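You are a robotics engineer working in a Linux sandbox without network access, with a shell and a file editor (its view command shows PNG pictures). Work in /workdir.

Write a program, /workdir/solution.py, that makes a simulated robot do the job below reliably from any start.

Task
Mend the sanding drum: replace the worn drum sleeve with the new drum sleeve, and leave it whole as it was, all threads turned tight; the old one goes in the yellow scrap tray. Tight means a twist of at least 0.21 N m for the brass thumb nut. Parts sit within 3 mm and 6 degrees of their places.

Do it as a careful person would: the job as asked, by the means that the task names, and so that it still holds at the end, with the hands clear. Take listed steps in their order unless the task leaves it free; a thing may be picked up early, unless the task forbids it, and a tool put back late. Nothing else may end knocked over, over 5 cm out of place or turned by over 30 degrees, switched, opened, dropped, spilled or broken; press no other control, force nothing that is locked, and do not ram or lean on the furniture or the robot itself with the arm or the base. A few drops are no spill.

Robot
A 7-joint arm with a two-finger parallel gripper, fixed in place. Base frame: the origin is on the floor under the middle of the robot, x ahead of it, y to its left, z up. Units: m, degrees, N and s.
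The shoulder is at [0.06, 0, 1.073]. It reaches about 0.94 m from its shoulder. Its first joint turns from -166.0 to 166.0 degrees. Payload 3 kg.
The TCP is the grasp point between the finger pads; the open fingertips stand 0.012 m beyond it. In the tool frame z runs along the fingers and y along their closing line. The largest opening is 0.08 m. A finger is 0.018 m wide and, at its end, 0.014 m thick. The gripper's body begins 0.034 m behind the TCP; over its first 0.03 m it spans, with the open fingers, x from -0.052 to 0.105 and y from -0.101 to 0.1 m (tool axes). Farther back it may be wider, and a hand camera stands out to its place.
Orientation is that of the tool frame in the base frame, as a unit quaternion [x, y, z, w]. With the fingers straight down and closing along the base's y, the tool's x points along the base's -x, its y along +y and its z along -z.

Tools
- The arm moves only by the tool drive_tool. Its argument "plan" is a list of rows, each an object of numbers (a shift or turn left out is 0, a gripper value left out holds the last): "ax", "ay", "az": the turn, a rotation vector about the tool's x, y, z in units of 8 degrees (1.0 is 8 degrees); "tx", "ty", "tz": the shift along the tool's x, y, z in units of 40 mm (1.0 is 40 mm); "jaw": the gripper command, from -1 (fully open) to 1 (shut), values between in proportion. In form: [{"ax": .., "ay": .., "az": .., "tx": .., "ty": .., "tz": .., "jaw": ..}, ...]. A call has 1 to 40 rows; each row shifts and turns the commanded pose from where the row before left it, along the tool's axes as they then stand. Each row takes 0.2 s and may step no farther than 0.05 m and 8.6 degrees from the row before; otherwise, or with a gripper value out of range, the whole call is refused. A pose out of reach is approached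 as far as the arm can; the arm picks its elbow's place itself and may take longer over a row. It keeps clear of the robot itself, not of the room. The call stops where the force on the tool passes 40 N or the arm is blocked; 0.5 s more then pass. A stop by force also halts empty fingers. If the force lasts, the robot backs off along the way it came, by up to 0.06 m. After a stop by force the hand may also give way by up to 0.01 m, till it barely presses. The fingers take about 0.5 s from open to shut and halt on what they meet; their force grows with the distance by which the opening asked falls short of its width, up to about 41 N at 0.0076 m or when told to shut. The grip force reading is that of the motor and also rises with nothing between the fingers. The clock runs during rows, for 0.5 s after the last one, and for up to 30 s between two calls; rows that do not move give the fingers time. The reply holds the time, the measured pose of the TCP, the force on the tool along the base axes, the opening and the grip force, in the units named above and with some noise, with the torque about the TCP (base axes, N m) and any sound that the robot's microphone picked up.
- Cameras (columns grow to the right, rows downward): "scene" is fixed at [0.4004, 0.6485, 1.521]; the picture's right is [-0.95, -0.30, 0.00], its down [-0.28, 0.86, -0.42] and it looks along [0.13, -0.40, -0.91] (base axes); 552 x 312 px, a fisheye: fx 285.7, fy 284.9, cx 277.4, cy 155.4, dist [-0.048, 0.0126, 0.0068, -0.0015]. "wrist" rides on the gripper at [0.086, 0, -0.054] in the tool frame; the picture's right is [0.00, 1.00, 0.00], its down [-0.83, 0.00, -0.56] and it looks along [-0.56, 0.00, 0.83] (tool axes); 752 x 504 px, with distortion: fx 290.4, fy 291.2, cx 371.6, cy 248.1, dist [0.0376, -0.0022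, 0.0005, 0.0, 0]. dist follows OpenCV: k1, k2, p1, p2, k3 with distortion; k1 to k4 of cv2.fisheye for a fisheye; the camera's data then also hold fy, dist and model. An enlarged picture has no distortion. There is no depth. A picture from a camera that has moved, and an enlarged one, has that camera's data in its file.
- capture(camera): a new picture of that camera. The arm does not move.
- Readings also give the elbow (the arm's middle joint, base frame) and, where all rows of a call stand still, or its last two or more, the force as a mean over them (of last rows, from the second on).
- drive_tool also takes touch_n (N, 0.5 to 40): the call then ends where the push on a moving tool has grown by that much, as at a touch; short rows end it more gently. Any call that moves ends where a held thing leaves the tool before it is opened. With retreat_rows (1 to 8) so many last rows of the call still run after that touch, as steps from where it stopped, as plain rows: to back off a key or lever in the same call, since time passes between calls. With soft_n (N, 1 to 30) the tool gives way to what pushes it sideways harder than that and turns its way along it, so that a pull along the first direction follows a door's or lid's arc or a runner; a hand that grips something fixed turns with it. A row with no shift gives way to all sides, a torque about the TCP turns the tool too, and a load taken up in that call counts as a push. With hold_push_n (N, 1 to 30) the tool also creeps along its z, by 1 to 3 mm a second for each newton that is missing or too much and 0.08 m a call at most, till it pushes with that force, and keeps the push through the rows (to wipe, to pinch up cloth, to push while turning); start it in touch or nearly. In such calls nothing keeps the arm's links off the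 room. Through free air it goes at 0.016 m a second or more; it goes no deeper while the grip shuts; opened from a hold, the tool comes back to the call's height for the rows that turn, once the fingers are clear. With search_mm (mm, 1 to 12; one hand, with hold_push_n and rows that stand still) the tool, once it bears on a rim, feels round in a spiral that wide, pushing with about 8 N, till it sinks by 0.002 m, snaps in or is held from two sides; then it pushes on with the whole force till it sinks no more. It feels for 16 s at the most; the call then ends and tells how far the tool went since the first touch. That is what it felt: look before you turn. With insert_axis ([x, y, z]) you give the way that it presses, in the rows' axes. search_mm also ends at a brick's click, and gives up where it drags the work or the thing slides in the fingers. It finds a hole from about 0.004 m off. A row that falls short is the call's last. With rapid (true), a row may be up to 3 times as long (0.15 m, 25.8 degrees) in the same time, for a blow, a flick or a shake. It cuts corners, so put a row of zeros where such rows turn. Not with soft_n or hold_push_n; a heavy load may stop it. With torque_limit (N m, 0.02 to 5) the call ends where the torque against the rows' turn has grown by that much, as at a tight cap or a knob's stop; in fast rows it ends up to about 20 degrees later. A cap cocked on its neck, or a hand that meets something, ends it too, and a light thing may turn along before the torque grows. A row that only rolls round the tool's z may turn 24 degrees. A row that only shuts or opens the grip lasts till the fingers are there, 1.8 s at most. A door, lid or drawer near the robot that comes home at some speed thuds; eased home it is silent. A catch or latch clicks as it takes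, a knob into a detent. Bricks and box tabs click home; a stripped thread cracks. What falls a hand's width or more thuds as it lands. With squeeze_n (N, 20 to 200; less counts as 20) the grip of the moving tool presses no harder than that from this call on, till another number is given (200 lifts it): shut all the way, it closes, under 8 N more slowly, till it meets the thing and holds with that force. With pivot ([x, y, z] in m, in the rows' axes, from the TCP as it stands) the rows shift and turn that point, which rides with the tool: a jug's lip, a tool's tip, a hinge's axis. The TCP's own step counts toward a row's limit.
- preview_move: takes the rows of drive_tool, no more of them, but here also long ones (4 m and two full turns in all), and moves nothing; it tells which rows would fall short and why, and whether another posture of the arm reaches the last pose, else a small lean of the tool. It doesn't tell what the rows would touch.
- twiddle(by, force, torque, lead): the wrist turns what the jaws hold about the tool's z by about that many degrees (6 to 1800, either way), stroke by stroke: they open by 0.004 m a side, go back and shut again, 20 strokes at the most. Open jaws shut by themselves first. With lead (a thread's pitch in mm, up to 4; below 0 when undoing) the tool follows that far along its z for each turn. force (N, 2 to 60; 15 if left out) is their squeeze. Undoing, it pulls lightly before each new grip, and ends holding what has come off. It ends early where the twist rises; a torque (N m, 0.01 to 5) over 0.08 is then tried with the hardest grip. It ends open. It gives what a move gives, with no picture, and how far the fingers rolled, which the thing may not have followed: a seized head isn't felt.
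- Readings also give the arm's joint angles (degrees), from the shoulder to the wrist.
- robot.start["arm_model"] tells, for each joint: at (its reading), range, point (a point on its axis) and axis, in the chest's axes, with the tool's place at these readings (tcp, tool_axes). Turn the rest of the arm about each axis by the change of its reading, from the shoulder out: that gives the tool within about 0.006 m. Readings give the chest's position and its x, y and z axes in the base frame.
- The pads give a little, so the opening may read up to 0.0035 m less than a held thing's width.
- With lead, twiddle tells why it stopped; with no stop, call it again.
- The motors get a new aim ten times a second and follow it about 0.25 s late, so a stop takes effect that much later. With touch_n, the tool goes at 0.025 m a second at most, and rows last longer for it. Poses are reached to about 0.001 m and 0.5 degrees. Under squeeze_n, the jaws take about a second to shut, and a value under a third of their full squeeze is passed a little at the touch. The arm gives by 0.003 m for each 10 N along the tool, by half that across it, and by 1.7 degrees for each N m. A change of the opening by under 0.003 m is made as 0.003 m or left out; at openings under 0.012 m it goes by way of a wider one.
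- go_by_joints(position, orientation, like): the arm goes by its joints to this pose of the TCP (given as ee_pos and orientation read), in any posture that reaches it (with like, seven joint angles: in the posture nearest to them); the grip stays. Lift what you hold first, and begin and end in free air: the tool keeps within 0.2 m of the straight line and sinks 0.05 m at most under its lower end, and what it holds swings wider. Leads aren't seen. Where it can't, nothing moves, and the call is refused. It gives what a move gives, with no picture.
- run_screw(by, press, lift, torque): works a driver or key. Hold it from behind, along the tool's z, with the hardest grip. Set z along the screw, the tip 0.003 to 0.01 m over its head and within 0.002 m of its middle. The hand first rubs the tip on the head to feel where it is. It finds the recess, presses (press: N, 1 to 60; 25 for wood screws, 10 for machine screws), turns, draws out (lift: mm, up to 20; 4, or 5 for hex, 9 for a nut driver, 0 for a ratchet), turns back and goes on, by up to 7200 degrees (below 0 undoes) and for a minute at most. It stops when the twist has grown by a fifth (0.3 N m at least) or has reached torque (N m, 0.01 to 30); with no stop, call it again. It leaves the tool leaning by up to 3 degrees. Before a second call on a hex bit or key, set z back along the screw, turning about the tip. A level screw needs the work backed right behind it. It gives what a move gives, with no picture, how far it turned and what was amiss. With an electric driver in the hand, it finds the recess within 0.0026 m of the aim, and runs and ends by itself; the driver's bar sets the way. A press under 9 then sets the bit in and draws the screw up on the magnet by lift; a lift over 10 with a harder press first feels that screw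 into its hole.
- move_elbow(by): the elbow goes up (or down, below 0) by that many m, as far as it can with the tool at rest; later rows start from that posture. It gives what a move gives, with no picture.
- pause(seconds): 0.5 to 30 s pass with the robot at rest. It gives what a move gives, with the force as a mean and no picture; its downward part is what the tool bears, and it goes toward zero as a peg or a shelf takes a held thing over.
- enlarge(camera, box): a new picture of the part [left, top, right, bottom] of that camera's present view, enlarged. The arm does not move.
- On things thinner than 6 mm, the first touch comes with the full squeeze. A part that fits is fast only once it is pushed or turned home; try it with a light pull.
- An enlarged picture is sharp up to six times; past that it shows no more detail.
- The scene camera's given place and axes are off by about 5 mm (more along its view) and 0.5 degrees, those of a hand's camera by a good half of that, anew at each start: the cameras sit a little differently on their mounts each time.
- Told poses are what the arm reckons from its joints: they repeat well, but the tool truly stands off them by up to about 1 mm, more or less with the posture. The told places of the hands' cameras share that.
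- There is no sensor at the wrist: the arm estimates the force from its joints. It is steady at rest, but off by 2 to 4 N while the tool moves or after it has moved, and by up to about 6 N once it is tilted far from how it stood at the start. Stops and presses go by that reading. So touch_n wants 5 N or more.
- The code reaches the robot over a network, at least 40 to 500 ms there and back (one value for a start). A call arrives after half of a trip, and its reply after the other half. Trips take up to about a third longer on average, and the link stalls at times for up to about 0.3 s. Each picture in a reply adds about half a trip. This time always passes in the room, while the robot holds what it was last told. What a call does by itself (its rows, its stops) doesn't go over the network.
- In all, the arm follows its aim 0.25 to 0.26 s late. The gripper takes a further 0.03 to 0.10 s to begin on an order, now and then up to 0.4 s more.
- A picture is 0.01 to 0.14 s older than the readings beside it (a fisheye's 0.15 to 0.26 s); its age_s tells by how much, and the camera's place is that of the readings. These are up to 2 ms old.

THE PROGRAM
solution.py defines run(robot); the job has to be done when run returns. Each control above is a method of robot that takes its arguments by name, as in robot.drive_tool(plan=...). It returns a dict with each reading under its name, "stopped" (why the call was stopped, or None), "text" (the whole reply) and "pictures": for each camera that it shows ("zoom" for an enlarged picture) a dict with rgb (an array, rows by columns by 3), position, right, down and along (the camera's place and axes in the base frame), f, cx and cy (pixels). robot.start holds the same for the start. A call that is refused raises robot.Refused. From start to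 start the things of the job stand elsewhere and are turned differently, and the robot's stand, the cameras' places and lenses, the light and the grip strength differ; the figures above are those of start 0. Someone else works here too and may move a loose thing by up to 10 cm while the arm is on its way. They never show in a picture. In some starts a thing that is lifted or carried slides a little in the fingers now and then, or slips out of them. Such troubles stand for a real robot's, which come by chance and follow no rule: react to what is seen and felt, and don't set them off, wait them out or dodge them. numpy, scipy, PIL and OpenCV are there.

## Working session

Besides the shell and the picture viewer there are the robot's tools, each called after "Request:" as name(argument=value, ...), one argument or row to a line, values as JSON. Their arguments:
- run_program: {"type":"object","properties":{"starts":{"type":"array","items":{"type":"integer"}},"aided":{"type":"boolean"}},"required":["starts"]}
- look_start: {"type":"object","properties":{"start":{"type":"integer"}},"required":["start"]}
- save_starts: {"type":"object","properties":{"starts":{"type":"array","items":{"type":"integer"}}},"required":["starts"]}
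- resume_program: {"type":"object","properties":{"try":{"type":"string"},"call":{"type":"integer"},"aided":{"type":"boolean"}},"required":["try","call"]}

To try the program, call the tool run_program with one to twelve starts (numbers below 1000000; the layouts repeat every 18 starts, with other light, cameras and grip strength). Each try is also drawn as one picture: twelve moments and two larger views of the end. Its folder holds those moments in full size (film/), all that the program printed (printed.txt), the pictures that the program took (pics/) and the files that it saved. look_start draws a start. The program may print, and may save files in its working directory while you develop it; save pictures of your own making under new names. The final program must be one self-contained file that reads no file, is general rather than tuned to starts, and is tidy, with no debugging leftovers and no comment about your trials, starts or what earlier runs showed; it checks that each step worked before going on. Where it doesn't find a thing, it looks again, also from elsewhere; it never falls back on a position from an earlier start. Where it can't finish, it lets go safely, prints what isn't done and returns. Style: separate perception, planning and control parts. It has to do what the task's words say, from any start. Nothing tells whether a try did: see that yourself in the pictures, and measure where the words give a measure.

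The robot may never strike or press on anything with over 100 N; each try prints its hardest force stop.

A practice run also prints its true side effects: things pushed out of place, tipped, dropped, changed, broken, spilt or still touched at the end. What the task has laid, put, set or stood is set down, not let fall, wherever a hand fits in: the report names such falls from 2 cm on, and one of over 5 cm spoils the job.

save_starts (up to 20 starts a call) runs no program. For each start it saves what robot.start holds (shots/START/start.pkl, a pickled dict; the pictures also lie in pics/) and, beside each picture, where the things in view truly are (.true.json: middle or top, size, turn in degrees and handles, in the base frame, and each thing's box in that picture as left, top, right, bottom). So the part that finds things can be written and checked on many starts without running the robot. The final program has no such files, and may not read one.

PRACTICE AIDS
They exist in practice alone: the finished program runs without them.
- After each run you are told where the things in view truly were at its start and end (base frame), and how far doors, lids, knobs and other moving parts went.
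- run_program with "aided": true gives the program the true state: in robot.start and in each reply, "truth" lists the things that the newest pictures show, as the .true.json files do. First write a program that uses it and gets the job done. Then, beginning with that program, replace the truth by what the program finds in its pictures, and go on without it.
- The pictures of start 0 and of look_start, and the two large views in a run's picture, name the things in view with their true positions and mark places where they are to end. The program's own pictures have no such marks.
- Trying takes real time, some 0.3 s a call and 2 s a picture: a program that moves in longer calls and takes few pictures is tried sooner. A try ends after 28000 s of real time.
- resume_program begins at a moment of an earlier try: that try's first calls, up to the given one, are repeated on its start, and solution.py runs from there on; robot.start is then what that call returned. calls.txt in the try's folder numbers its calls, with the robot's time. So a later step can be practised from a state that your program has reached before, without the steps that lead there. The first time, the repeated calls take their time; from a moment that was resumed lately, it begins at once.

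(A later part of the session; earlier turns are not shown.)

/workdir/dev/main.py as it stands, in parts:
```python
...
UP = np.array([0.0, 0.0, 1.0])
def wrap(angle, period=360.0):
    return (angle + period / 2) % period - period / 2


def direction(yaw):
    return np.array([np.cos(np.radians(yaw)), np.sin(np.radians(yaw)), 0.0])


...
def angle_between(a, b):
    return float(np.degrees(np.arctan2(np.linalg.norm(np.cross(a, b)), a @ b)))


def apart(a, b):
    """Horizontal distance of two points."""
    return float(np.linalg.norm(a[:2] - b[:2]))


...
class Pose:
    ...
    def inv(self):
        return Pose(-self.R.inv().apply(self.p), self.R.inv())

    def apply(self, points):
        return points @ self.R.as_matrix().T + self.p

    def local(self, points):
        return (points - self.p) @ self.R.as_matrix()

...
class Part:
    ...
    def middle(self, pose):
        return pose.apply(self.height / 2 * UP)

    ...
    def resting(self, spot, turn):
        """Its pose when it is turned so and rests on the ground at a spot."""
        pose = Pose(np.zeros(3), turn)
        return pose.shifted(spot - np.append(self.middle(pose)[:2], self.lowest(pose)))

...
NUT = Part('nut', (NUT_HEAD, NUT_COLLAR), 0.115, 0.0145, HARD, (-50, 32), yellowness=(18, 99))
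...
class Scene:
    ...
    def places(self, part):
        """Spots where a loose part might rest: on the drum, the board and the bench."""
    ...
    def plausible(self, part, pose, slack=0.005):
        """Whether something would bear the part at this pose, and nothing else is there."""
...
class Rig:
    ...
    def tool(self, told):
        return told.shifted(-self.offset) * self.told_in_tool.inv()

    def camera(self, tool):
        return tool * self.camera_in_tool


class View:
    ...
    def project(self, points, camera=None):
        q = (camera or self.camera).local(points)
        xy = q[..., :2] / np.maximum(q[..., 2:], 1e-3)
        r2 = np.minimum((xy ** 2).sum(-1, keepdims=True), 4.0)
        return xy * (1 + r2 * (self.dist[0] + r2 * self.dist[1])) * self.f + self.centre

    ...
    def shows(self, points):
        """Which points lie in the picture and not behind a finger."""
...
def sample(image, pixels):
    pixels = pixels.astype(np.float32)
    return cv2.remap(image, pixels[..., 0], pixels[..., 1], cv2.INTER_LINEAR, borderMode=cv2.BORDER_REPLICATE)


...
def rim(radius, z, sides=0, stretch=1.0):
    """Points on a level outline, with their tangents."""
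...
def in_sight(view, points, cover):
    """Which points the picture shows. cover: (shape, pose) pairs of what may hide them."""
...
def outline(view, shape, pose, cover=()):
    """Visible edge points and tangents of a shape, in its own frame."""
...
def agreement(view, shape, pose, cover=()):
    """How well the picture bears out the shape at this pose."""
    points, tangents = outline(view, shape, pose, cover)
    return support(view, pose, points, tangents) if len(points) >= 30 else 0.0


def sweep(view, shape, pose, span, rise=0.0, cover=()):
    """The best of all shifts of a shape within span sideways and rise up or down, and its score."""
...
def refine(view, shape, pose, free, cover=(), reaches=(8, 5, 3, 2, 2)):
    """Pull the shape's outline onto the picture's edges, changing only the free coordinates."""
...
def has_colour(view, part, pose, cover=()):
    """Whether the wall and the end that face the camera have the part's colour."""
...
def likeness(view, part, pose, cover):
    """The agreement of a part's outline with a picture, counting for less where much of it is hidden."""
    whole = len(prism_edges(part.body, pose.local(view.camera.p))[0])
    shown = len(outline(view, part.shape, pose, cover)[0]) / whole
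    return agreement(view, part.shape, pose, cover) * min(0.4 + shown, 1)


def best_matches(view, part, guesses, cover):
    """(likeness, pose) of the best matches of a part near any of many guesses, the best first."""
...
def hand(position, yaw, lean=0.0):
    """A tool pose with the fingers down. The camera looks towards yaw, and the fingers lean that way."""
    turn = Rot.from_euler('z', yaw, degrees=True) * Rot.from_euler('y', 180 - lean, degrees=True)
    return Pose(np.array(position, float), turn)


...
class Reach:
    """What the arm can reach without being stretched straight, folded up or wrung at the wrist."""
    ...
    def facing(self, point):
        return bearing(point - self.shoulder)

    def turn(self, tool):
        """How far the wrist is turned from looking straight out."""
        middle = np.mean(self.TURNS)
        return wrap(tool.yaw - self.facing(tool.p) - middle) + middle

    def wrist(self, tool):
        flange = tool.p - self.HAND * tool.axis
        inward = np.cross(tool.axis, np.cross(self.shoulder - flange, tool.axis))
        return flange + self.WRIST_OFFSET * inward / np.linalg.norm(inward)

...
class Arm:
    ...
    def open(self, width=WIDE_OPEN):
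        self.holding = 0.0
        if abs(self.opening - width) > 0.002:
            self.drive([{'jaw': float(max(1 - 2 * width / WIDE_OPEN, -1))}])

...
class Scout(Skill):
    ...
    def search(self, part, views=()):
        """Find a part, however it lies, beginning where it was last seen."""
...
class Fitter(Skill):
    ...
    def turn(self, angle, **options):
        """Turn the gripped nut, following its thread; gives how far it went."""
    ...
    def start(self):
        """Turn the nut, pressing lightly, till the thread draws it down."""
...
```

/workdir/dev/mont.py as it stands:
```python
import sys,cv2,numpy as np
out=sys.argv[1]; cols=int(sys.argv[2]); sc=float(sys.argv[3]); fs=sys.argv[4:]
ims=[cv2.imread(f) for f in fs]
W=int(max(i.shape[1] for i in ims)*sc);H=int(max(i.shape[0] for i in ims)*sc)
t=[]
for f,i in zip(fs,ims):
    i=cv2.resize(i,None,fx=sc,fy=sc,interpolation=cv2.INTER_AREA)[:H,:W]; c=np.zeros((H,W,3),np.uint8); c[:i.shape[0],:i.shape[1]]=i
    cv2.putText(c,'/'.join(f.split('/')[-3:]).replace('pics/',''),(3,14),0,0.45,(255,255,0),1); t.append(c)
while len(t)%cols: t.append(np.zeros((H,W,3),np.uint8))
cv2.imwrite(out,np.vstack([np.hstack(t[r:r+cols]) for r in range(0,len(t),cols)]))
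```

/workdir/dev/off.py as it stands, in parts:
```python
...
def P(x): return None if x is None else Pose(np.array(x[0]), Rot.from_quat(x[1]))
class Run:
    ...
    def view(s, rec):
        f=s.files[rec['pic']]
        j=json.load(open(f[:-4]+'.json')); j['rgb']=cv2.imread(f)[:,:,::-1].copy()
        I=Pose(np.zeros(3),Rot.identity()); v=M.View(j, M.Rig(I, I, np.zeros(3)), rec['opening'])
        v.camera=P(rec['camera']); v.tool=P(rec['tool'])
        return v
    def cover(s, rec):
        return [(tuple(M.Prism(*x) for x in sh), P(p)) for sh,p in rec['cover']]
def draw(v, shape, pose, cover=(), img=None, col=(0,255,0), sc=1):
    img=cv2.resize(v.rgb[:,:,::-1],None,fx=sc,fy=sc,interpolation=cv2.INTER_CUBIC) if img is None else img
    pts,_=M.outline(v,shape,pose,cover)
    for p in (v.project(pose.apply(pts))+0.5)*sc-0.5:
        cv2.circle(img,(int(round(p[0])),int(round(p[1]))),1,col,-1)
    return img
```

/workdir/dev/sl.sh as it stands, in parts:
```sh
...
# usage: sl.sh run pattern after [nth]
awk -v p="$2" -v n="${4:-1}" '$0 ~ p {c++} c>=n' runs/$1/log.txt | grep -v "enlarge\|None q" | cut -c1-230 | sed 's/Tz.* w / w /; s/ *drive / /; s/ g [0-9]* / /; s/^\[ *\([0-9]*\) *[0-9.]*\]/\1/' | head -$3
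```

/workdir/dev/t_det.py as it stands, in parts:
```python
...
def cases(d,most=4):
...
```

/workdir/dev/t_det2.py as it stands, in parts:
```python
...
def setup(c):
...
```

```bash
cd /workdir && cat dev/t_det.py dev/off.py dev/t_det3.py; cat runs/027_start13/printed.txt
```

```text
import sys,re,time; sys.path.insert(0,'/workdir/dev')
from off import *
from multiprocessing import Pool
N={'nut': 'brass thumb nut', 'washer': 'clamp washer', 'worn sleeve': 'worn drum sleeve', 'new sleeve': 'new drum sleeve'}
PARTS={p.name:p for p in (M.NUT,M.WASHER,M.WORN,M.NEW)}
def cases(d,most=4):
    cur=None; out=[]; k=0
    for l in open(d+'/log.txt'):
        m=re.search(r'> search (nut|washer|worn sleeve|new sleeve)',l)
        if m: cur=m.group(1); k=0
        elif re.search(r'> (take|pick|scrap|fit_on|line_up|set_down|remove_\w+|grip|inspect|put_aside)',l): cur=None
        m=re.search(r'capture pic#(\d+)',l)
        if m and cur and k<most: out.append((d,int(m.group(1)),cur)); k+=1
    return out
def job(c):
    d,pic,name=c; r=Run(d); part=PARTS[name]
    rec=next((x for x in r.fits if x['pic']==pic and x['tag']=='BASE'),None)
    if rec is None or N[name] not in rec['truth']: return None
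    v=r.view(rec); T=rec['truth']; sc=M.Scene()
    sc.drum=P(rec['result'] or rec['guesses'][0])
    ahead=M.bearing(sc.drum.p-np.array([0.06,0,0]))
    sc.board=M.upright(sc.over_drum(-M.BOARD.high), sc.drum.yaw+90*round(M.wrap(ahead-90-sc.drum.yaw)/90))
    t=T['yellow scrap tray']; sc.tray=M.upright([*t['centre'][:2],sc.drum.p[2]],t['yaw'])
    for n,p in PARTS.items():
        if p is not part and N[n] in T and T[N[n]]['tilt']<5: sc.where[p]=M.upright(np.array(T[N[n]]['centre'])-p.height/2*UP)
    t=T[N[name]]; cov=sc.cover(v,part); t0=time.time(); res=[]
    for g in M.detect_part(v,part,*([sc.places(part)] if not hasattr(sc,'nooks') else [sc.places(part),sc.nooks()]),cov):
        if not sc.plausible(part,g,0.02): continue
        ok=np.linalg.norm(part.middle(g)-t['centre'])<0.02
        res.append(('*' if ok else '')+f'{M.likeness(v,part,g,cov):.2f}/{g.tilt:.0f}')
        if ok: break
    return f"{d[5:]} {pic} {name} tilt {t['tilt']} shown {bool(v.shows(np.array(t['centre'])))} {time.time()-t0:.0f}s {' '.join(res)}"
if __name__=='__main__':
    ds=sum([sorted(glob.glob('runs/'+a)) for a in sys.argv[1:]],[])
    cs=[]
    for d in ds:
        c=cases(d); cs+=c[:5]
    for r in Pool(2).imap(job,cs):
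        if r: print(r,flush=True)
import sys, glob, json, pickle, importlib.util
import numpy as np, cv2
sys.path.insert(0,'/workdir/dev')
import main as M
from main import Pose, Rot, UP
def P(x): return None if x is None else Pose(np.array(x[0]), Rot.from_quat(x[1]))
class Run:
    def __init__(s, d):
        s.d=d; s.fits=pickle.load(open(d+'/fits.pkl','rb'))
        fs=sorted(glob.glob(d+'/pics/*.png'), key=lambda f:(int(f.split('/')[-1].split('_')[0]), f))
        s.files=[f for f in fs if 'scene' not in f]
    def view(s, rec):
        f=s.files[rec['pic']]
        j=json.load(open(f[:-4]+'.json')); j['rgb']=cv2.imread(f)[:,:,::-1].copy()
        I=Pose(np.zeros(3),Rot.identity()); v=M.View(j, M.Rig(I, I, np.zeros(3)), rec['opening'])
        v.camera=P(rec['camera']); v.tool=P(rec['tool'])
        return v
    def cover(s, rec):
        return [(tuple(M.Prism(*x) for x in sh), P(p)) for sh,p in rec['cover']]
def draw(v, shape, pose, cover=(), img=None, col=(0,255,0), sc=1):
    img=cv2.resize(v.rgb[:,:,::-1],None,fx=sc,fy=sc,interpolation=cv2.INTER_CUBIC) if img is None else img
    pts,_=M.outline(v,shape,pose,cover)
    for p in (v.project(pose.apply(pts))+0.5)*sc-0.5:
        cv2.circle(img,(int(round(p[0])),int(round(p[1]))),1,col,-1)
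    return img
import sys; sys.path.insert(0,'/workdir/dev')
from t_det2 import *
def job(c):
    v,sc,part,t=setup(c); cov=sc.cover(v,part); img=None
    for k,g in enumerate(M.detect_part(v,part,sc.places(part),cov)):
        if not sc.plausible(part,g,0.02): continue
        ok=np.linalg.norm(part.middle(g)-t['centre'])<0.02
        img=draw(v,part.shape,g,cov,img,(0,255,0) if ok else (255,0,255))
    return img
ims=Pool(2).map(job,[('runs/026_start8',34,'worn sleeve'),('runs/026_start8',50,'worn sleeve'),('runs/026_start8',71,'worn sleeve'),('runs/026_start14',36,'worn sleeve')])
cv2.imwrite('work/m.png',np.vstack([np.hstack(ims[:2]),np.hstack(ims[2:])]))
find and measure the drum
find the tray and the new sleeve
take the nut off
  trouble: the part has slipped out of the fingers
  trouble: the nut is not to be seen
  trouble: the nut is not to be seen
Not done: take the nut off; take the washer off; put the worn sleeve in the scrap tray; fit the new sleeve; fit the washer; screw the nut on tight; check the result.
calls 293 pics 110 clock 1017.1
```

```bash
cd /workdir && sed -n 735,860p runs/027_start14/log.txt | grep -v "enlarge\|None q" | cut -c1-200 | sed 's/Tz.* w / w /; s/ *drive / /; s/ g [0-9]* / /'
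```

```text
[ 287   478.9] > see_base 
[ 287   478.9]     fit BASE [0.4647 0.4910 0.7568] yaw 45.4 tilt 0.0 q 0.78 err_mm [1.7 -1.0 0.3] true yaw -45.0 tilt 0 (0.1s)
[ 287   478.9] < see_base = True
[ 287   478.9]     fit NUT [0.3073 0.5572 0.7919] yaw 51.7 tilt 90.6 q 0.69 err_mm [-154.8 64.5 -96.2] true yaw -180.0 tilt 52 (0.1s)
[ 287   478.9]     fit NUT [0.3352 0.5399 0.8939] yaw -221.4 tilt 83.7 q 0.60 err_mm [-137.5 46.5 6.8] true yaw -180.0 tilt 52 (0.1s)
[ 287   478.9]     fit NUT [0.3397 0.5443 0.8962] yaw -156.9 tilt 82.5 q 0.73 err_mm [-133.0 50.9 9.3] true yaw -180.0 tilt 52 (0.1s)
[ 287   478.9]     fit NUT [0.3586 0.5640 0.8935] yaw -215.1 tilt 82.6 q 0.65 err_mm [-114.0 70.6 6.5] true yaw -180.0 tilt 52 (0.1s)
[ 287   478.9]     fit NUT [0.6132 0.4545 0.7451] yaw -253.4 tilt 79.1 q 0.80 err_mm [143.8 -37.0 -141.4] true yaw -180.0 tilt 52 (0.1s)
[ 287   478.9]     fit NUT [0.4999 0.4845 0.8632] yaw -218.4 tilt 91.5 q 0.64 err_mm [26.5 -9.6 -25.0] true yaw -180.0 tilt 52 (0.1s)
[ 287   478.9]     fit NUT [0.3435 0.6725 0.7845] yaw 50.4 tilt 61.1 q 0.79 err_mm [-118.6 178.4 -99.6] true yaw -180.0 tilt 52 (0.1s)
[ 287   478.9]     fit NUT [0.6130 0.4701 0.7431] yaw -75.9 tilt 58.1 q 0.77 err_mm [145.9 -35.7 -140.7] true yaw -180.0 tilt 52 (0.1s)
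[ 287   478.9]     fit NUT [0.6160 0.4681 0.7397] yaw -89.7 tilt 51.5 q 0.63 err_mm [149.3 -37.2 -143.3] true yaw -180.0 tilt 52 (0.1s)
[ 287   478.9]     fit NUT [0.3683 0.6460 0.7868] yaw 32.2 tilt 61.7 q 0.74 err_mm [-93.7 152.0 -97.4] true yaw -180.0 tilt 52 (0.1s)
[ 287   478.9]     fit NUT [0.4651 0.4924 0.8816] yaw 77.3 tilt 52.1 q 0.92 err_mm [0.6 -0.8 -1.5] true yaw -180.0 tilt 52 (0.1s)
[ 287   478.9]     fit NUT [0.4763 0.6438 0.7205] yaw 51.7 tilt 55.7 q 0.61 err_mm [13.9 149.5 -163.0] true yaw -180.0 tilt 52 (0.1s)
[ 287   478.9] > confirm nut 
[ 288   499.8] n=6   -> [0.4676 0.4986 0.9363] yaw 15.7 lean -0.0 F[0.5 0.2 1.1]  w 0.0522 j3 -11 j7 31  
[ 290   503.1] n=12   -> [0.4676 0.4986 0.9368] yaw 85.8 lean -0.1 F[0.8 1.5 -0.8]  w 0.0522 j3 1 j7 -34  
[ 291   503.1]     fit NUT [0.4636 0.4926 0.8831] yaw 80.4 tilt 51.6 q 0.99 err_mm [-0.9 -0.7 0.1] true yaw -180.0 tilt 52 (0.2s)
[ 291   503.1]     fit NUT [0.4637 0.4923 0.8832] yaw 79.8 tilt 51.1 q 0.89 err_mm [-0.8 -1.0 0.3] true yaw -180.0 tilt 52 (0.2s)
[ 291   503.1] < confirm = True
[ 291   503.1] > take nut
[ 291   503.1] > pick nut 0
[ 291   503.1] > approach nut 0
[ 292   504.7] n=1  jaw=-0.20 -> [0.4675 0.4986 0.9367] yaw 85.7 lean -0.1 F[0.8 1.6 -1.0]  w 0.0482 j3 1 j7 -34  
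[ 292   504.7] > choose_grip nut 0
[ 293   504.7]   preview every row is in reach
[ 294   506.7] n=5   -> [0.4658 0.4987 0.9407] yaw 66.0 lean -20.1 F[-1.2 0.9 0.5]  w 0.0482 j3 -3 j7 -13  
[ 295   507.6] n=1 {'touch_n': 8}  -> [0.4659 0.4983 0.9405] yaw 66.0 lean -20.2 F[-0.5 1.0 0.3]  w 0.0482 j3 -3 j7 -13  
[ 295   507.6] > see nut
[ 296   507.6]     fit NUT [0.4639 0.4925 0.8829] yaw 80.3 tilt 51.5 q 0.97 err_mm [-0.6 -0.7 -0.1] true yaw -180.0 tilt 52 (0.1s)
[ 296   507.6] < see = True
[ 297   508.9] n=1   -> [0.4659 0.4983 0.9405] yaw 66.0 lean -20.2 F[-0.6 1.0 0.3]  w 0.0482 j3 -3 j7 -13  
[ 298   511.6] n=10 {'touch_n': 6}  -> [0.4668 0.4983 0.8914] yaw 66.0 lean -20.2 F[-1.4 1.2 0.8]  w 0.0482 j3 -4 j7 -13  
[ 299   512.5] n=1   -> [0.4665 0.4981 0.8884] yaw 66.0 lean -20.2 F[-0.2 0.9 1.4]  w 0.0482 j3 -4 j7 -13  
[ 300   513.6] n=1 {'squeeze_n': 200} jaw=1.00 -> [0.4666 0.4980 0.8885] yaw 66.0 lean -20.2 F[-0.4 0.6 1.1]  w 0.0323 j3 -4 j7 -13  
[ 300   513.6] > lift nut 
[ 301   514.9] n=3 {'touch_n': 8}  -> [0.4660 0.4982 0.9003] yaw 66.0 lean -20.2 F[-0.8 0.9 -2.4]  w 0.0323 j3 -4 j7 -13  
[ 301   514.9] > park 
[ 302   514.9]   preview every row is in reach
[ 302   514.9] > set_down  -7.237 1
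[ 303   520.5] n=21   -> [0.3358 0.3635 0.7738] yaw -7.0 lean 31.6 F[-2.6 3.2 0.6]  w 0.0323 j3 -54 j7 118  
[ 304   520.5]     fit NUT [0.3366 0.3639 0.7653] yaw 13.1 tilt 0.2 q 0.93 err_mm [-0.4 -0.1 0.3] true yaw 119.0 tilt 0 (0.5s)
[ 305   522.2] n=1   -> [0.3358 0.3638 0.7660] yaw -7.1 lean 31.6 F[0.5 2.9 -0.6]  w 0.0323 j3 -53 j7 119  
[ 306   524.2] n=12 {'touch_n': 5}  -> [0.3356 0.3637 0.7552] yaw -7.0 lean 31.6 F[-0.1 2.9 -1.1]  w 0.0323 j3 -52 j7 110 STOP row 6: the force on the tool changed by as much a 
[ 307   525.3] n=8 {'touch_n': 5}  -> [0.3355 0.3638 0.7552] yaw -7.0 lean 31.6 F[0.0 3.2 -0.5]  w 0.0323 j3 -52 j7 110 STOP row 2: the force on the tool changed by as much a 
[ 308   526.4] n=1  jaw=-0.20 -> [0.3355 0.3638 0.7552] yaw -7.0 lean 31.6 F[0.3 2.7 -1.0]  w 0.0483 j3 -52 j7 110  
[ 309   527.7] n=3   -> [0.3355 0.3629 0.7970] yaw -7.1 lean 31.5 F[-1.1 2.2 -1.6]  w 0.0483 j3 -57 j7 97  
[ 309   527.7] > see nut
[ 310   527.7] < see = False
[ 310   527.7] > pick nut 0
[ 310   527.7] > approach nut 0
[ 310   527.7] > search nut
[ 311   531.5] n=14   -> [0.3314 0.3567 0.9349] yaw -1.1 lean 28.4 F[0.0 3.3 -0.7]  w 0.0483 j3 -101 j7 64  
[ 311   531.5] < search raised Trouble: the arm fell short of its goal
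[ 311   531.5] < approach raised Trouble: the arm fell short of its goal
[ 311   531.5] < pick raised Trouble: the arm fell short of its goal
[ 311   531.5] < take raised Trouble: the arm fell short of its goal
[ 311   531.5] < fit_nut raised Trouble: the arm fell short of its goal
[ 311   531.5] > let_go 
[ 311   531.5] > rise 
[ 312   533.2] n=5   -> [0.3311 0.3568 0.9356] yaw -1.0 lean 0.2 F[-0.2 2.1 -1.2]  w 0.0483 j3 -105 j7 37  
[ 313   534.2]   elbow [0.029 0.097 1.383] j [159 15 -105 146 23 41 37] [0.3312 0.3567 0.9356] None 'clock: 534.2\nee_pos: [0.3312, 0.3567, 0.9356]\norientation: [0.009, 1.0, 0.0, 0.002]\nwrist_force:
[ 313   534.2] > fit_nut 
[ 313   534.2] > search nut
[ 314   535.7] n=9   -> [0.3158 0.3369 0.9570] yaw 17.8 lean 0.2 F[-1.6 2.5 -1.3]  w 0.0483 j3 -110 j7 7  
[ 314   535.7] < search raised Trouble: the arm fell short of its goal
[ 314   535.7] < fit_nut raised Trouble: the arm fell short of its goal
[ 314   535.7] > let_go 
[ 314   535.7] > rise 
[ 315   536.8] n=2   -> [0.3160 0.3370 0.9569] yaw 17.6 lean -0.3 F[-1.5 2.7 -1.1]  w 0.0483 j3 -109 j7 7  
[ 316   537.8]   elbow [-0.047 0.113 1.360] j [164 30 -110 148 38 50 7] [0.3160 0.3372 0.9570] None 'clock: 537.8\nee_pos: [0.316, 0.3372, 0.957]\norientation: [-0.154, 0.988, 0.001, -0.002]\nwrist_fo
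[ 316   537.8] > fit_nut 
[ 316   537.8] > search nut
```

```bash
cd /workdir && python3 - <<'E'
import pickle
s=pickle.load(open('shots/0/start.pkl','rb'))
import pprint
pprint.pprint(s['arm_model']); print(s['joint angles'])
print([k for k in s])
E
grep -n "j3" runs/027_start14/log.txt | awk '{for(i=1;i<=NF;i++) if($i=="j3") printf "%s ", $(i+1)}' | fold -w 200
```

```text
{'at': [8.02, -38.43, -0.14, 151.05, -0.11, 67.37, 7.97],
 'axis': [[0.0, 0.0, 1.0],
          [-0.1395, 0.9902, 0.0],
          [-0.6155, -0.0867, 0.7833],
          [-0.1376, 0.9905, 0.0016],
          [0.9142, 0.1276, -0.3846],
          [-0.1383, 0.9904, -0.0002],
          [0.0002, -0.0002, -1.0]],
 'point': [[0.06, 0.0, 0.0],
           [0.06, 0.0, 0.0],
           [-0.1345, -0.0274, 0.2475],
           [-0.0705, -0.0186, 0.2988],
           [0.312, 0.0347, 0.2273],
           [0.312, 0.0347, 0.2273],
           [0.3992, 0.0468, 0.1203]],
 'range': [[-164.0, 164.0],
           [-99.0, 99.0],
           [-164.0, 164.0],
           [6.0, 174.0],
           [-164.0, 164.0],
           [-33.0, 179.0],
           [-209.0, 119.0]],
 'slides': [False, False, False, False, False, False, False],
 'tcp': [0.3992, 0.0468, 0.0203],
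 'tool_axes': [[-1.0, 0.0003, -0.0002],
               [0.0003, 1.0, -0.0002],
               [0.0002, -0.0002, -1.0]]}
[8.0, -38.4, -0.1, 151.1, -0.1, 67.4, 8.0]
['stopped', 'text', 'clock', 'ee_pos', 'orientation', 'wrist_force', 'ft_torque', 'gripper_width', 'grip_force', 'joint angles', 'elbow', 'chest position', 'chest axes', 'pictures', 'arm_model']
-18 -21 -21 -30 -30 -16 -16 0 0 -18 -18 -18 -18 -18 -18 -18 -27 -14 -14 -21 -23 -22 -22 -22 -22 -22 -12 -12 10 10 -22 -22 9 9 -22 -22 9 9 -22 -22 -22 9 9 -22 -22 9 9 -22 -21 10 10 -22 -22 -22 9 9 -22 
-22 -22 -22 9 9 -21 -21 10 10 -21 -21 -21 10 10 -22 -21 9 9 -21 -21 10 10 -21 -21 9 9 -22 -21 -21 -13 -13 -9 -8 -6 -6 -13 -13 -10 -9 -9 -14 -14 -14 -13 -13 -13 -13 -13 -13 -13 -14 -18 -6 -6 -13 -12 -1
2 -11 -11 -11 -12 -5 -4 -3 0 4 4 -11 -11 -11 -10 -10 -12 -11 -11 -12 -5 -5 -5 -4 -4 -4 -4 -17 -15 -15 -15 -15 -15 -16 -16 -16 -13 -13 -12 -12 -12 -12 -10 -10 -10 -10 1 -1 -1 -1 -1 -1 -1 -10 -10 -9 -9 
-9 -9 -9 -9 -9 -9 -9 -9 -8 -6 -6 -4 -4 -4 -4 -4 -10 -9 -9 -9 -9 -9 -12 -0 -13 -1 2 -7 6 -4 8 -2 8 -5 8 -12 -11 1 1 -3 -3 -3 -4 -4 -4 -4 -54 -53 -52 -52 -52 -57 -101 -105 -110 -109 -110 -110 -110 -110 
-110 -110 -110 -110 -110 -110 -110 -110 -110 -110 
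```

```bash
cd /workdir && sed -n 828,838p runs/027_start14/log.txt | cut -c1-200; ls runs/027_start14/pics | grep png | tail -4; python3 dev/mont.py work/m.png 2 1 $(ls runs/027_start14/pics/*.png | tail -2)
```

```text
[ 305   522.2]   drive n=1   -> [0.3358 0.3638 0.7660] yaw -7.1 lean 31.6 F[0.5 2.9 -0.6] Tz -0.02 w 0.0323 g 40 j3 -53 j7 119  
[ 306   524.2]   drive n=12 {'touch_n': 5}  -> [0.3356 0.3637 0.7552] yaw -7.0 lean 31.6 F[-0.1 2.9 -1.1] Tz -0.23 w 0.0323 g 40 j3 -52 j7 110 STOP row 6: the force on the tool changed by as much a 
[ 307   525.3]   drive n=8 {'touch_n': 5}  -> [0.3355 0.3638 0.7552] yaw -7.0 lean 31.6 F[0.0 3.2 -0.5] Tz -0.26 w 0.0323 g 40 j3 -52 j7 110 STOP row 2: the force on the tool changed by as much a 
[ 308   526.4]   drive n=1  jaw=-0.20 -> [0.3355 0.3638 0.7552] yaw -7.0 lean 31.6 F[0.3 2.7 -1.0] Tz -0.23 w 0.0483 g 0 j3 -52 j7 110  
[ 309   527.7]   drive n=3   -> [0.3355 0.3629 0.7970] yaw -7.1 lean 31.5 F[-1.1 2.2 -1.6] Tz -0.36 w 0.0483 g 0 j3 -57 j7 97  
[ 309   527.7] > see nut
[ 310   527.7]   enlarge pic#77 [266, 173, 481, 317]
[ 310   527.7]     fit NUT None q 0.00 (1.5s)
[ 310   527.7] < see = False
[ 310   527.7] > pick nut 0
[ 310   527.7] > approach nut 0
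335_zoom.png
340_zoom.png
348_zoom.png
355_zoom.png
```

View /workdir/work/m.png

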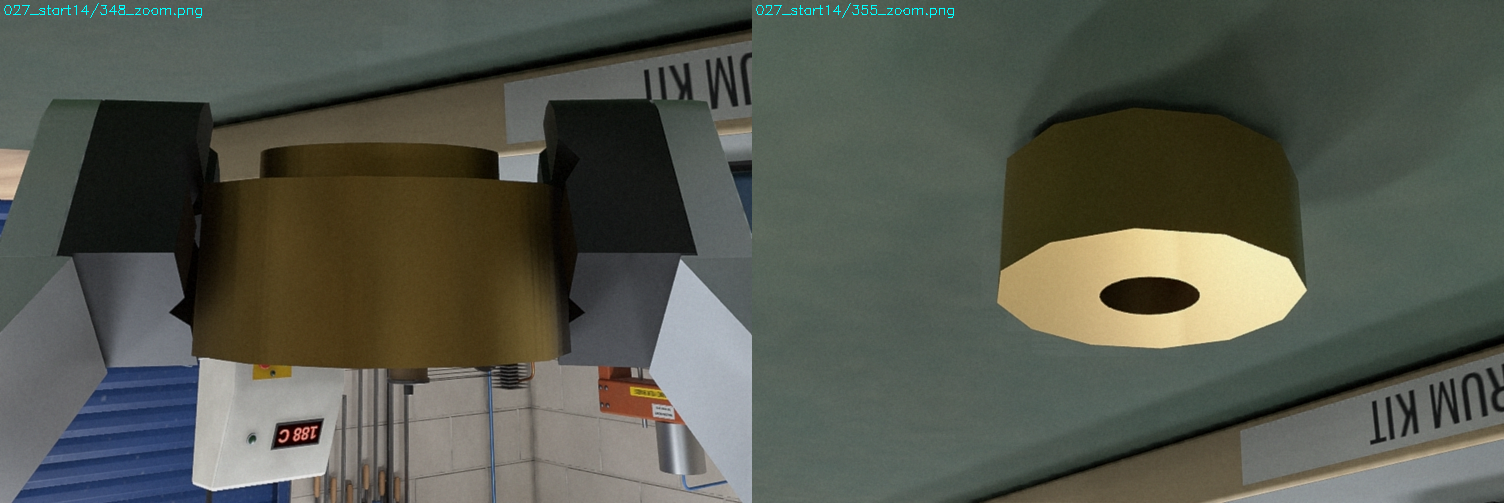

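```bash
cd /workdir && cat > dev/x4.py <<'E'
from off import *
r=Run('runs/027_start14'); rec=r.fits[-1]; print(rec['pic'],rec['tag'],rec['free'],rec['span'],rec['rise'],len(rec['guesses']))
v=r.view(rec); cov=r.cover(rec); print(r.files[rec['pic']])
img=None
for g in rec['guesses'][:3]:
    g=P(g); s,sc=M.sweep(v,M.NUT.shape,g,rec['span'],rec['rise'],cov)
    p=M.refine(v,M.NUT.shape,s,rec['free'],cov)
    print(g.p,g.tilt,'sweep',s.p,sc,'ref',p.p,p.tilt,M.agreement(v,M.NUT.shape,p,cov), len(M.outline(v,M.NUT.shape,g,cov)[0]))
g=P(rec['guesses'][0])
img=draw(v,M.NUT.shape,g,cov); img=draw(v,M.NUT.shape,M.sweep(v,M.NUT.shape,g,rec['span'],rec['rise'],cov)[0],cov,img,(255,0,255))
print(rec['truth']['brass thumb nut'], v.camera.p)
cv2.imwrite('work/m.png',img)
E
python3 dev/x4.py
```

```text
77 NUT (0, 1, 2, 5, 3, 4) 0.012 0.006 6
runs/027_start14/pics/355_zoom.png
[0.33622141 0.36390636 0.74689323] 0.22972243471257656 sweep [0.34822141 0.36630636 0.74689323] 0.1728570700307792 ref [0.34990336 0.36686507 0.74626815] 1.6877994338180144 0.31182795698924726 92
[0.33622141 0.36390636 0.74689323] 0.22972243471257656 sweep [0.35203348 0.36643954 0.74539323] 0.16760592474958835 ref [0.35021564 0.36727758 0.74595397] 3.281327871296209 0.27368421052631575 91
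[0.33584574 0.36552707 0.74706429] 11.872284127147283 sweep [0.35999273 0.36964149 0.74106429] 0.15566690231477656 ref [0.36016781 0.36958457 0.74114219] 12.354858045597924 0.22680412371134018 95
{'name': 'brass thumb nut', 'centre': [0.337, 0.367, 0.748], 'size': [0.033, 0.033, 0.016], 'yaw': 119.0, 'tilt': 0, 'foot_top_z': [0.74, 0.756]} [0.23689864 0.37613357 0.79682076]
```

View /workdir/work/m.png

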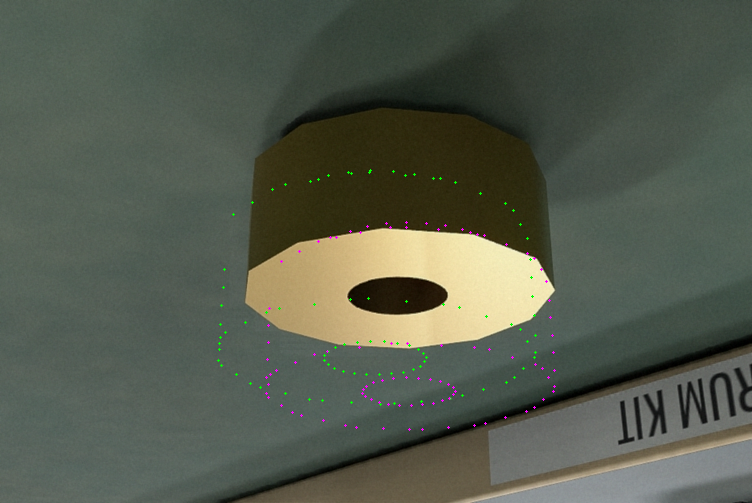

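```bash
cd /workdir && cat > dev/x5.py <<'E'
from off import *
import re
s=pickle.load(open('shots/0/start.pkl','rb')); R=M.Reach(s)
def forearm(tool):
    w=R.wrist(tool); to=w-R.shoulder; span=np.linalg.norm(to)
    c=(R.FOREARM**2+span**2-R.UPPER_ARM**2)/(2*R.FOREARM*span)
    sl=np.radians(M.angle_between(UP,to))+np.arccos(min(c,1))
    return np.sin(sl)*M.direction(R.facing(w))+np.cos(sl)*UP
def wring(tool):
    f=forearm(tool); a=tool.axis
    out=np.cross(a,np.cross(f,a)); 
    out*=np.sign(out@M.direction(R.facing(tool.p)))
    x,y,_=tool.R.inv().apply(out)
    t=np.degrees(np.arctan2(-y,-x))
    return R.turn(tool)+M.wrap(t-R.turn(tool)), M.angle_between(f,a)
rows=[]
for f in sorted(glob.glob('runs/02[3-7]*/log.txt')):
    for l in open(f):
        m=re.search(r'-> \[(.*?)\] yaw (\S+) lean (\S+).* j3 (\S+) j7 (\S+)',l)
        if m:
            t=M.hand([float(x) for x in m[1].split()],float(m[2]),float(m[3]))
            if abs(float(m[3]))>12: rows.append((f[5:16],round(float(m[3])),round(R.turn(t)),*[round(x) for x in wring(t)],-int(m[5]),int(m[4])))
seen=set()
print('run lean turn wring bend -j7 j3')
for r in rows:
    k=(r[0],r[1]//5,r[2]//10)
    if k not in seen and abs(r[2])>20: seen.add(k); print(*r)
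E
python3 dev/x5.py
```

```text
run lean turn wring bend -j7 j3
027_start14 32 -60 -147 30 -118 -54
027_start14 28 -54 -101 37 -64 -101
```

```bash
cd /workdir && cat > dev/x6.py <<'E'
import sys; sys.path.insert(0,'/workdir/dev')
from t_det2 import *
d='runs/027_start13'
for c in cases(d,9)[:9]:
        try: v,sc,part,t=setup(c)
        except Exception as e: print(c,e); continue
        cov=sc.cover(v,part)
        if not v.shows(np.array(t['centre'])): print(c,'not shown'); continue
        best=None
        for yaw in range(0,360,10):
          for spin in (0,15):
            R=Rot.from_euler('zyz',[spin,t['tilt'],yaw],degrees=True); g=Pose(np.array(t['centre'])-R.apply(part.height/2*UP),R)
            g=M.refine(v,part.shape,g,M.SHIFT,cov,(3,2))
            q=M.agreement(v,part.shape,g,cov)
            if best is None or q>best[0]: best=(q,g,yaw)
        p=M.refine(v,part.shape,best[1],M.SHIFT+M.TILT,cov)
        print(c,t['centre'],t['tilt'],best[2],'px',v.project(p.p).round(),'dist',round(np.linalg.norm(p.p-v.camera.p),2),'q',round(M.agreement(v,part.shape,p,cov),2),'like',round(M.likeness(v,part,p,cov),2),'col',M.has_colour(v,part,p,cov),'sweep',round(M.sweep(v,part.shape,p,0.027,0,cov)[1],2),'plaus',sc.plausible(part,p,0.02), 'board',np.round(sc.board.local(part.middle(p)),3))
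        pl=sc.places(part); pl=pl[v.shows(pl)&(np.linalg.norm(pl-v.camera.p,axis=1)<0.65)]
        for tilt,yaws in ((90,np.arange(0,180,22.6)),):
            sw=sorted((M.sweep(v,part.shape,part.resting(x,Rot.from_euler('yz',[tilt,y],degrees=True)),0.027,0,cov) for x in pl for y in yaws),key=lambda s:-s[1])
            print('   top',[(round(s,2),len(M.outline(v,part.shape,g,cov)[0])) for g,s in sw[:8]],'true',[(k,round(s,2),M.has_colour(v,part,g,cov)) for k,(g,s) in enumerate(sw) if M.apart(part.middle(g),part.middle(p))<0.02][:4])
        x,y=v.project(p.p).round().astype(int)
        im=cv2.resize(v.rgb[max(y-50,0):y+50,max(x-50,0):x+50,::-1],(400,400),interpolation=cv2.INTER_CUBIC); cv2.imwrite(f'work/c{c[1]}.png',im)
E
rm -f work/c*.png; python3 dev/x6.py; python3 dev/mont.py work/m.png 4 1 work/c*.png
```

```text
('runs/027_start13', 10, 'new sleeve') [0.656, -0.033, 0.794] 0 240 px [278. 199.] dist 0.34 q 0.76 like 0.76 col True sweep 0.86 plaus True board [ 0.103 -0.018  0.053]
   top [(np.float64(0.55), 99), (np.float64(0.55), 82), (np.float64(0.55), 128), (np.float64(0.54), 71), (np.float64(0.51), 132), (np.float64(0.51), 37), (np.float64(0.51), 114), (np.float64(0.49), 159)] true [(25, np.float64(0.4), np.False_), (31, np.float64(0.38), np.True_), (60, np.float64(0.34), np.False_), (172, np.float64(0.26), np.False_)]
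('runs/027_start13', 29, 'nut') [0.51, 0.075, 0.755] 90 260 px [398. 129.] dist 0.32 q 0.74 like 0.74 col True sweep 0.42 plaus True board [-0.007 -0.16  -0.001]
   top [(np.float64(0.55), 2), (np.float64(0.54), 5), (np.float64(0.54), 125), (np.float64(0.52), 0), (np.float64(0.5), 3), (np.float64(0.47), 0), (np.float64(0.46), 99), (np.float64(0.44), 125)] true [(7, np.float64(0.44), np.True_), (126, np.float64(0.24), np.False_), (127, np.float64(0.24), np.True_), (162, np.float64(0.22), np.True_)]
('runs/027_start13', 34, 'nut') [0.51, 0.075, 0.755] 90 250 px [474. 178.] dist 0.32 q 0.84 like 0.84 col True sweep 0.57 plaus True board [-0.004 -0.166  0.01 ]
   top [(np.float64(0.55), 143), (np.float64(0.52), 148), (np.float64(0.51), 0), (np.float64(0.49), 13), (np.float64(0.48), 15), (np.float64(0.48), 59), (np.float64(0.47), 11), (np.float64(0.47), 126)] true [(17, np.float64(0.42), np.True_), (47, np.float64(0.32), np.False_), (69, np.float64(0.3), np.True_), (80, np.float64(0.29), np.True_)]
('runs/027_start13', 39, 'nut') [0.51, 0.075, 0.755] 90 250 px [287. 132.] dist 0.3 q 0.68 like 0.68 col True sweep 0.4 plaus True board [-0.004 -0.167  0.01 ]
   top [(np.float64(0.74), 61), (np.float64(0.57), 0), (np.float64(0.56), 13), (np.float64(0.52), 0), (np.float64(0.52), 96), (np.float64(0.51), 0), (np.float64(0.48), 3), (np.float64(0.48), 21)] true [(4, np.float64(0.52), np.True_), (65, np.float64(0.35), np.True_), (80, np.float64(0.33), np.True_), (86, np.float64(0.32), np.True_)]
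('runs/027_start13', 46, 'nut') [0.51, 0.075, 0.755] 90 260 px [394. 259.] dist 0.39 q 0.6 like 0.6 col True sweep 0.34 plaus True board [-0.002 -0.169  0.01 ]
   top [(np.float64(0.47), 68), (np.float64(0.47), 35), (np.float64(0.44), 132), (np.float64(0.43), 12), (np.float64(0.43), 125), (np.float64(0.43), 99), (np.float64(0.42), 113), (np.float64(0.42), 26)] true [(5, np.float64(0.43), np.True_), (58, np.float64(0.3), np.True_), (62, np.float64(0.3), np.False_), (70, np.float64(0.29), np.True_)]
('runs/027_start13', 49, 'nut') [0.51, 0.075, 0.755] 90 250 px [371. 245.] dist 0.37 q 0.62 like 0.62 col True sweep 0.29 plaus True board [-0.009 -0.151 -0.002]
   top [(np.float64(0.72), 0), (np.float64(0.62), 56), (np.float64(0.56), 46), (np.float64(0.52), 8), (np.float64(0.51), 113), (np.float64(0.49), 101), (np.float64(0.48), 131), (np.float64(0.48), 85)] true [(43, np.float64(0.35), np.True_), (48, np.float64(0.35), np.True_), (60, np.float64(0.33), np.True_), (85, np.float64(0.29), np.True_)]
('runs/027_start13', 60, 'nut') not shown
('runs/027_start13', 65, 'nut') not shown
('runs/027_start13', 66, 'nut') [0.51, 0.075, 0.755] 90 250 px [124. 143.] dist 0.38 q 0.7 like 0.7 col True sweep 0.47 plaus True board [-0.008 -0.175  0.026]
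   top [(np.float64(0.48), 105), (np.float64(0.47), 117), (np.float64(0.45), 155), (np.float64(0.45), 105), (np.float64(0.45), 122), (np.float64(0.44), 117), (np.float64(0.43), 157), (np.float64(0.42), 117)] true [(0, np.float64(0.48), np.True_), (3, np.float64(0.45), np.True_), (50, np.float64(0.3), np.True_), (59, np.float64(0.28), np.True_)]
```

View /workdir/work/m.png

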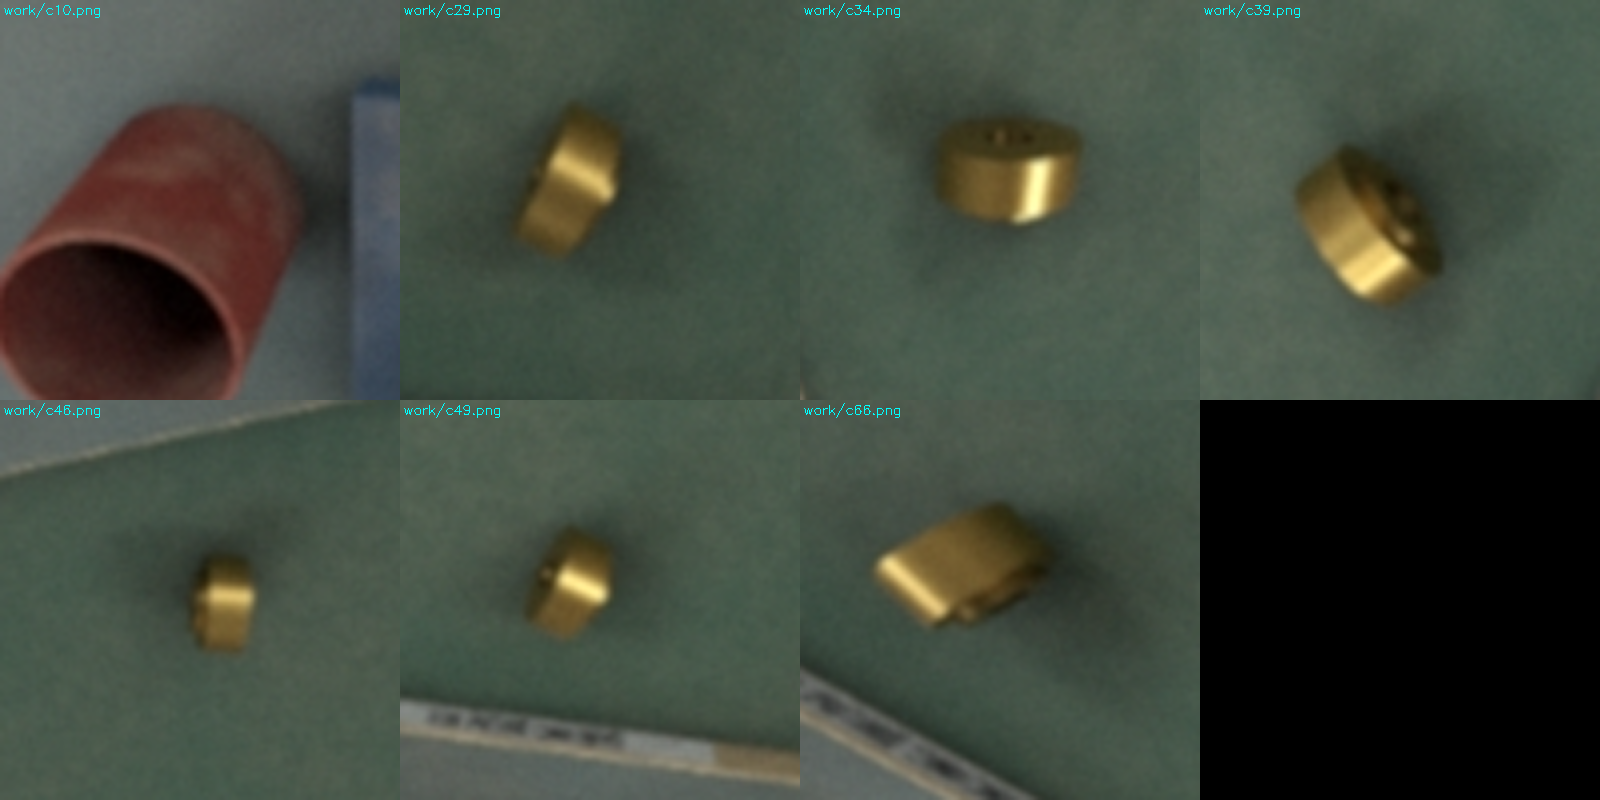

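```bash
cd /workdir && cat > dev/t_con.py <<'E'
import sys; sys.path.insert(0,'/workdir/dev')
from t_det2 import *
def own(view, part, pose, cover):
    body, eye = part.body, pose.local(view.camera.p)
    wall = np.vstack([M.rim(body.radius, z)[0] for z in np.linspace(body.low, body.high, 5)[1:-1]])
    wall = wall[((eye - wall) * wall)[:, :2].sum(1) > 0.2 * body.radius * np.linalg.norm(eye - wall, axis=1)]
    end = M.rim((body.radius + body.bore) / 2, part.height * (eye[2] > 0))[0]
    points = pose.apply(np.vstack([wall, end]))
    points = points[M.in_sight(view, points, cover)]
    return M.sample(view.lab, view.project(points)[None])[0]
def around(view, part, pose):
    b=part.body
    px=view.project(pose.apply(np.vstack([M.rim(b.radius,z)[0] for z in (0,b.high)])))
    mid=px.mean(0); d=np.array([M.direction(a)[:2] for a in range(0,360,10)])
    ring=px[((px-mid)@d.T).argmax(0)]
    hull=cv2.convexHull(px.astype(np.float32))[:,0]
    hull=np.vstack([hull,hull[:1]]); s=np.append(0,np.cumsum(np.linalg.norm(np.diff(hull,axis=0),axis=1)))
    t=np.linspace(0,s[-1],48,endpoint=False); p=np.column_stack([np.interp(t,s,hull[:,k]) for k in (0,1)])
    o=p-mid; p=p+5*o/np.linalg.norm(o,axis=1,keepdims=True)
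    return M.sample(view.lab,p[None])[0]
def job(c):
    try: v,sc,part,t=setup(c)
    except Exception as e: return []
    cov=sc.cover(v,part); out=[]
    places=sc.places(part); places = places[v.shows(places) & (np.linalg.norm(places - v.camera.p, axis=1) < 0.65)]
    step=0.72 / max(part.width, part.height)
    for tilt, yaws in ((0, [0]), (90, np.arange(0, 180, step)), (65, np.arange(0, 360, step))):
        turns = [Rot.from_euler('yz', [tilt, yaw], degrees=True) for yaw in yaws]
        for score, pose in M.best_matches(v, part, [part.resting(p, turn) for p in places for turn in turns], cov):
            if not sc.plausible(part,pose,0.02): continue
            out.append(dict(case=c,tilt=tilt,ok=M.apart(part.middle(pose),np.array(t['centre']))<0.02,score=score,own=own(v,part,pose,cov),ring=around(v,part,pose),ttilt=t['tilt']))
        if t['tilt']<5 and any(o['ok'] for o in out): break
    return out
if __name__=='__main__':
    cs=[]
    for d in sorted(glob.glob('runs/02[3-7]*')):
        if glob.glob(d+'/fits.pkl'):
            c=cases(d,4); cs+=[x for x in c if x[1]>12][:7]
    print(len(cs))
    res=sum(Pool(2).map(job,cs,1),[])
    pickle.dump(res,open('work/con.pkl','wb'))
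E
time python3 dev/t_con.py
```

```text
87
Still running in the background as job /tmp/bash_jobs.1000/625552e2f0c1 (pid 6782).
```

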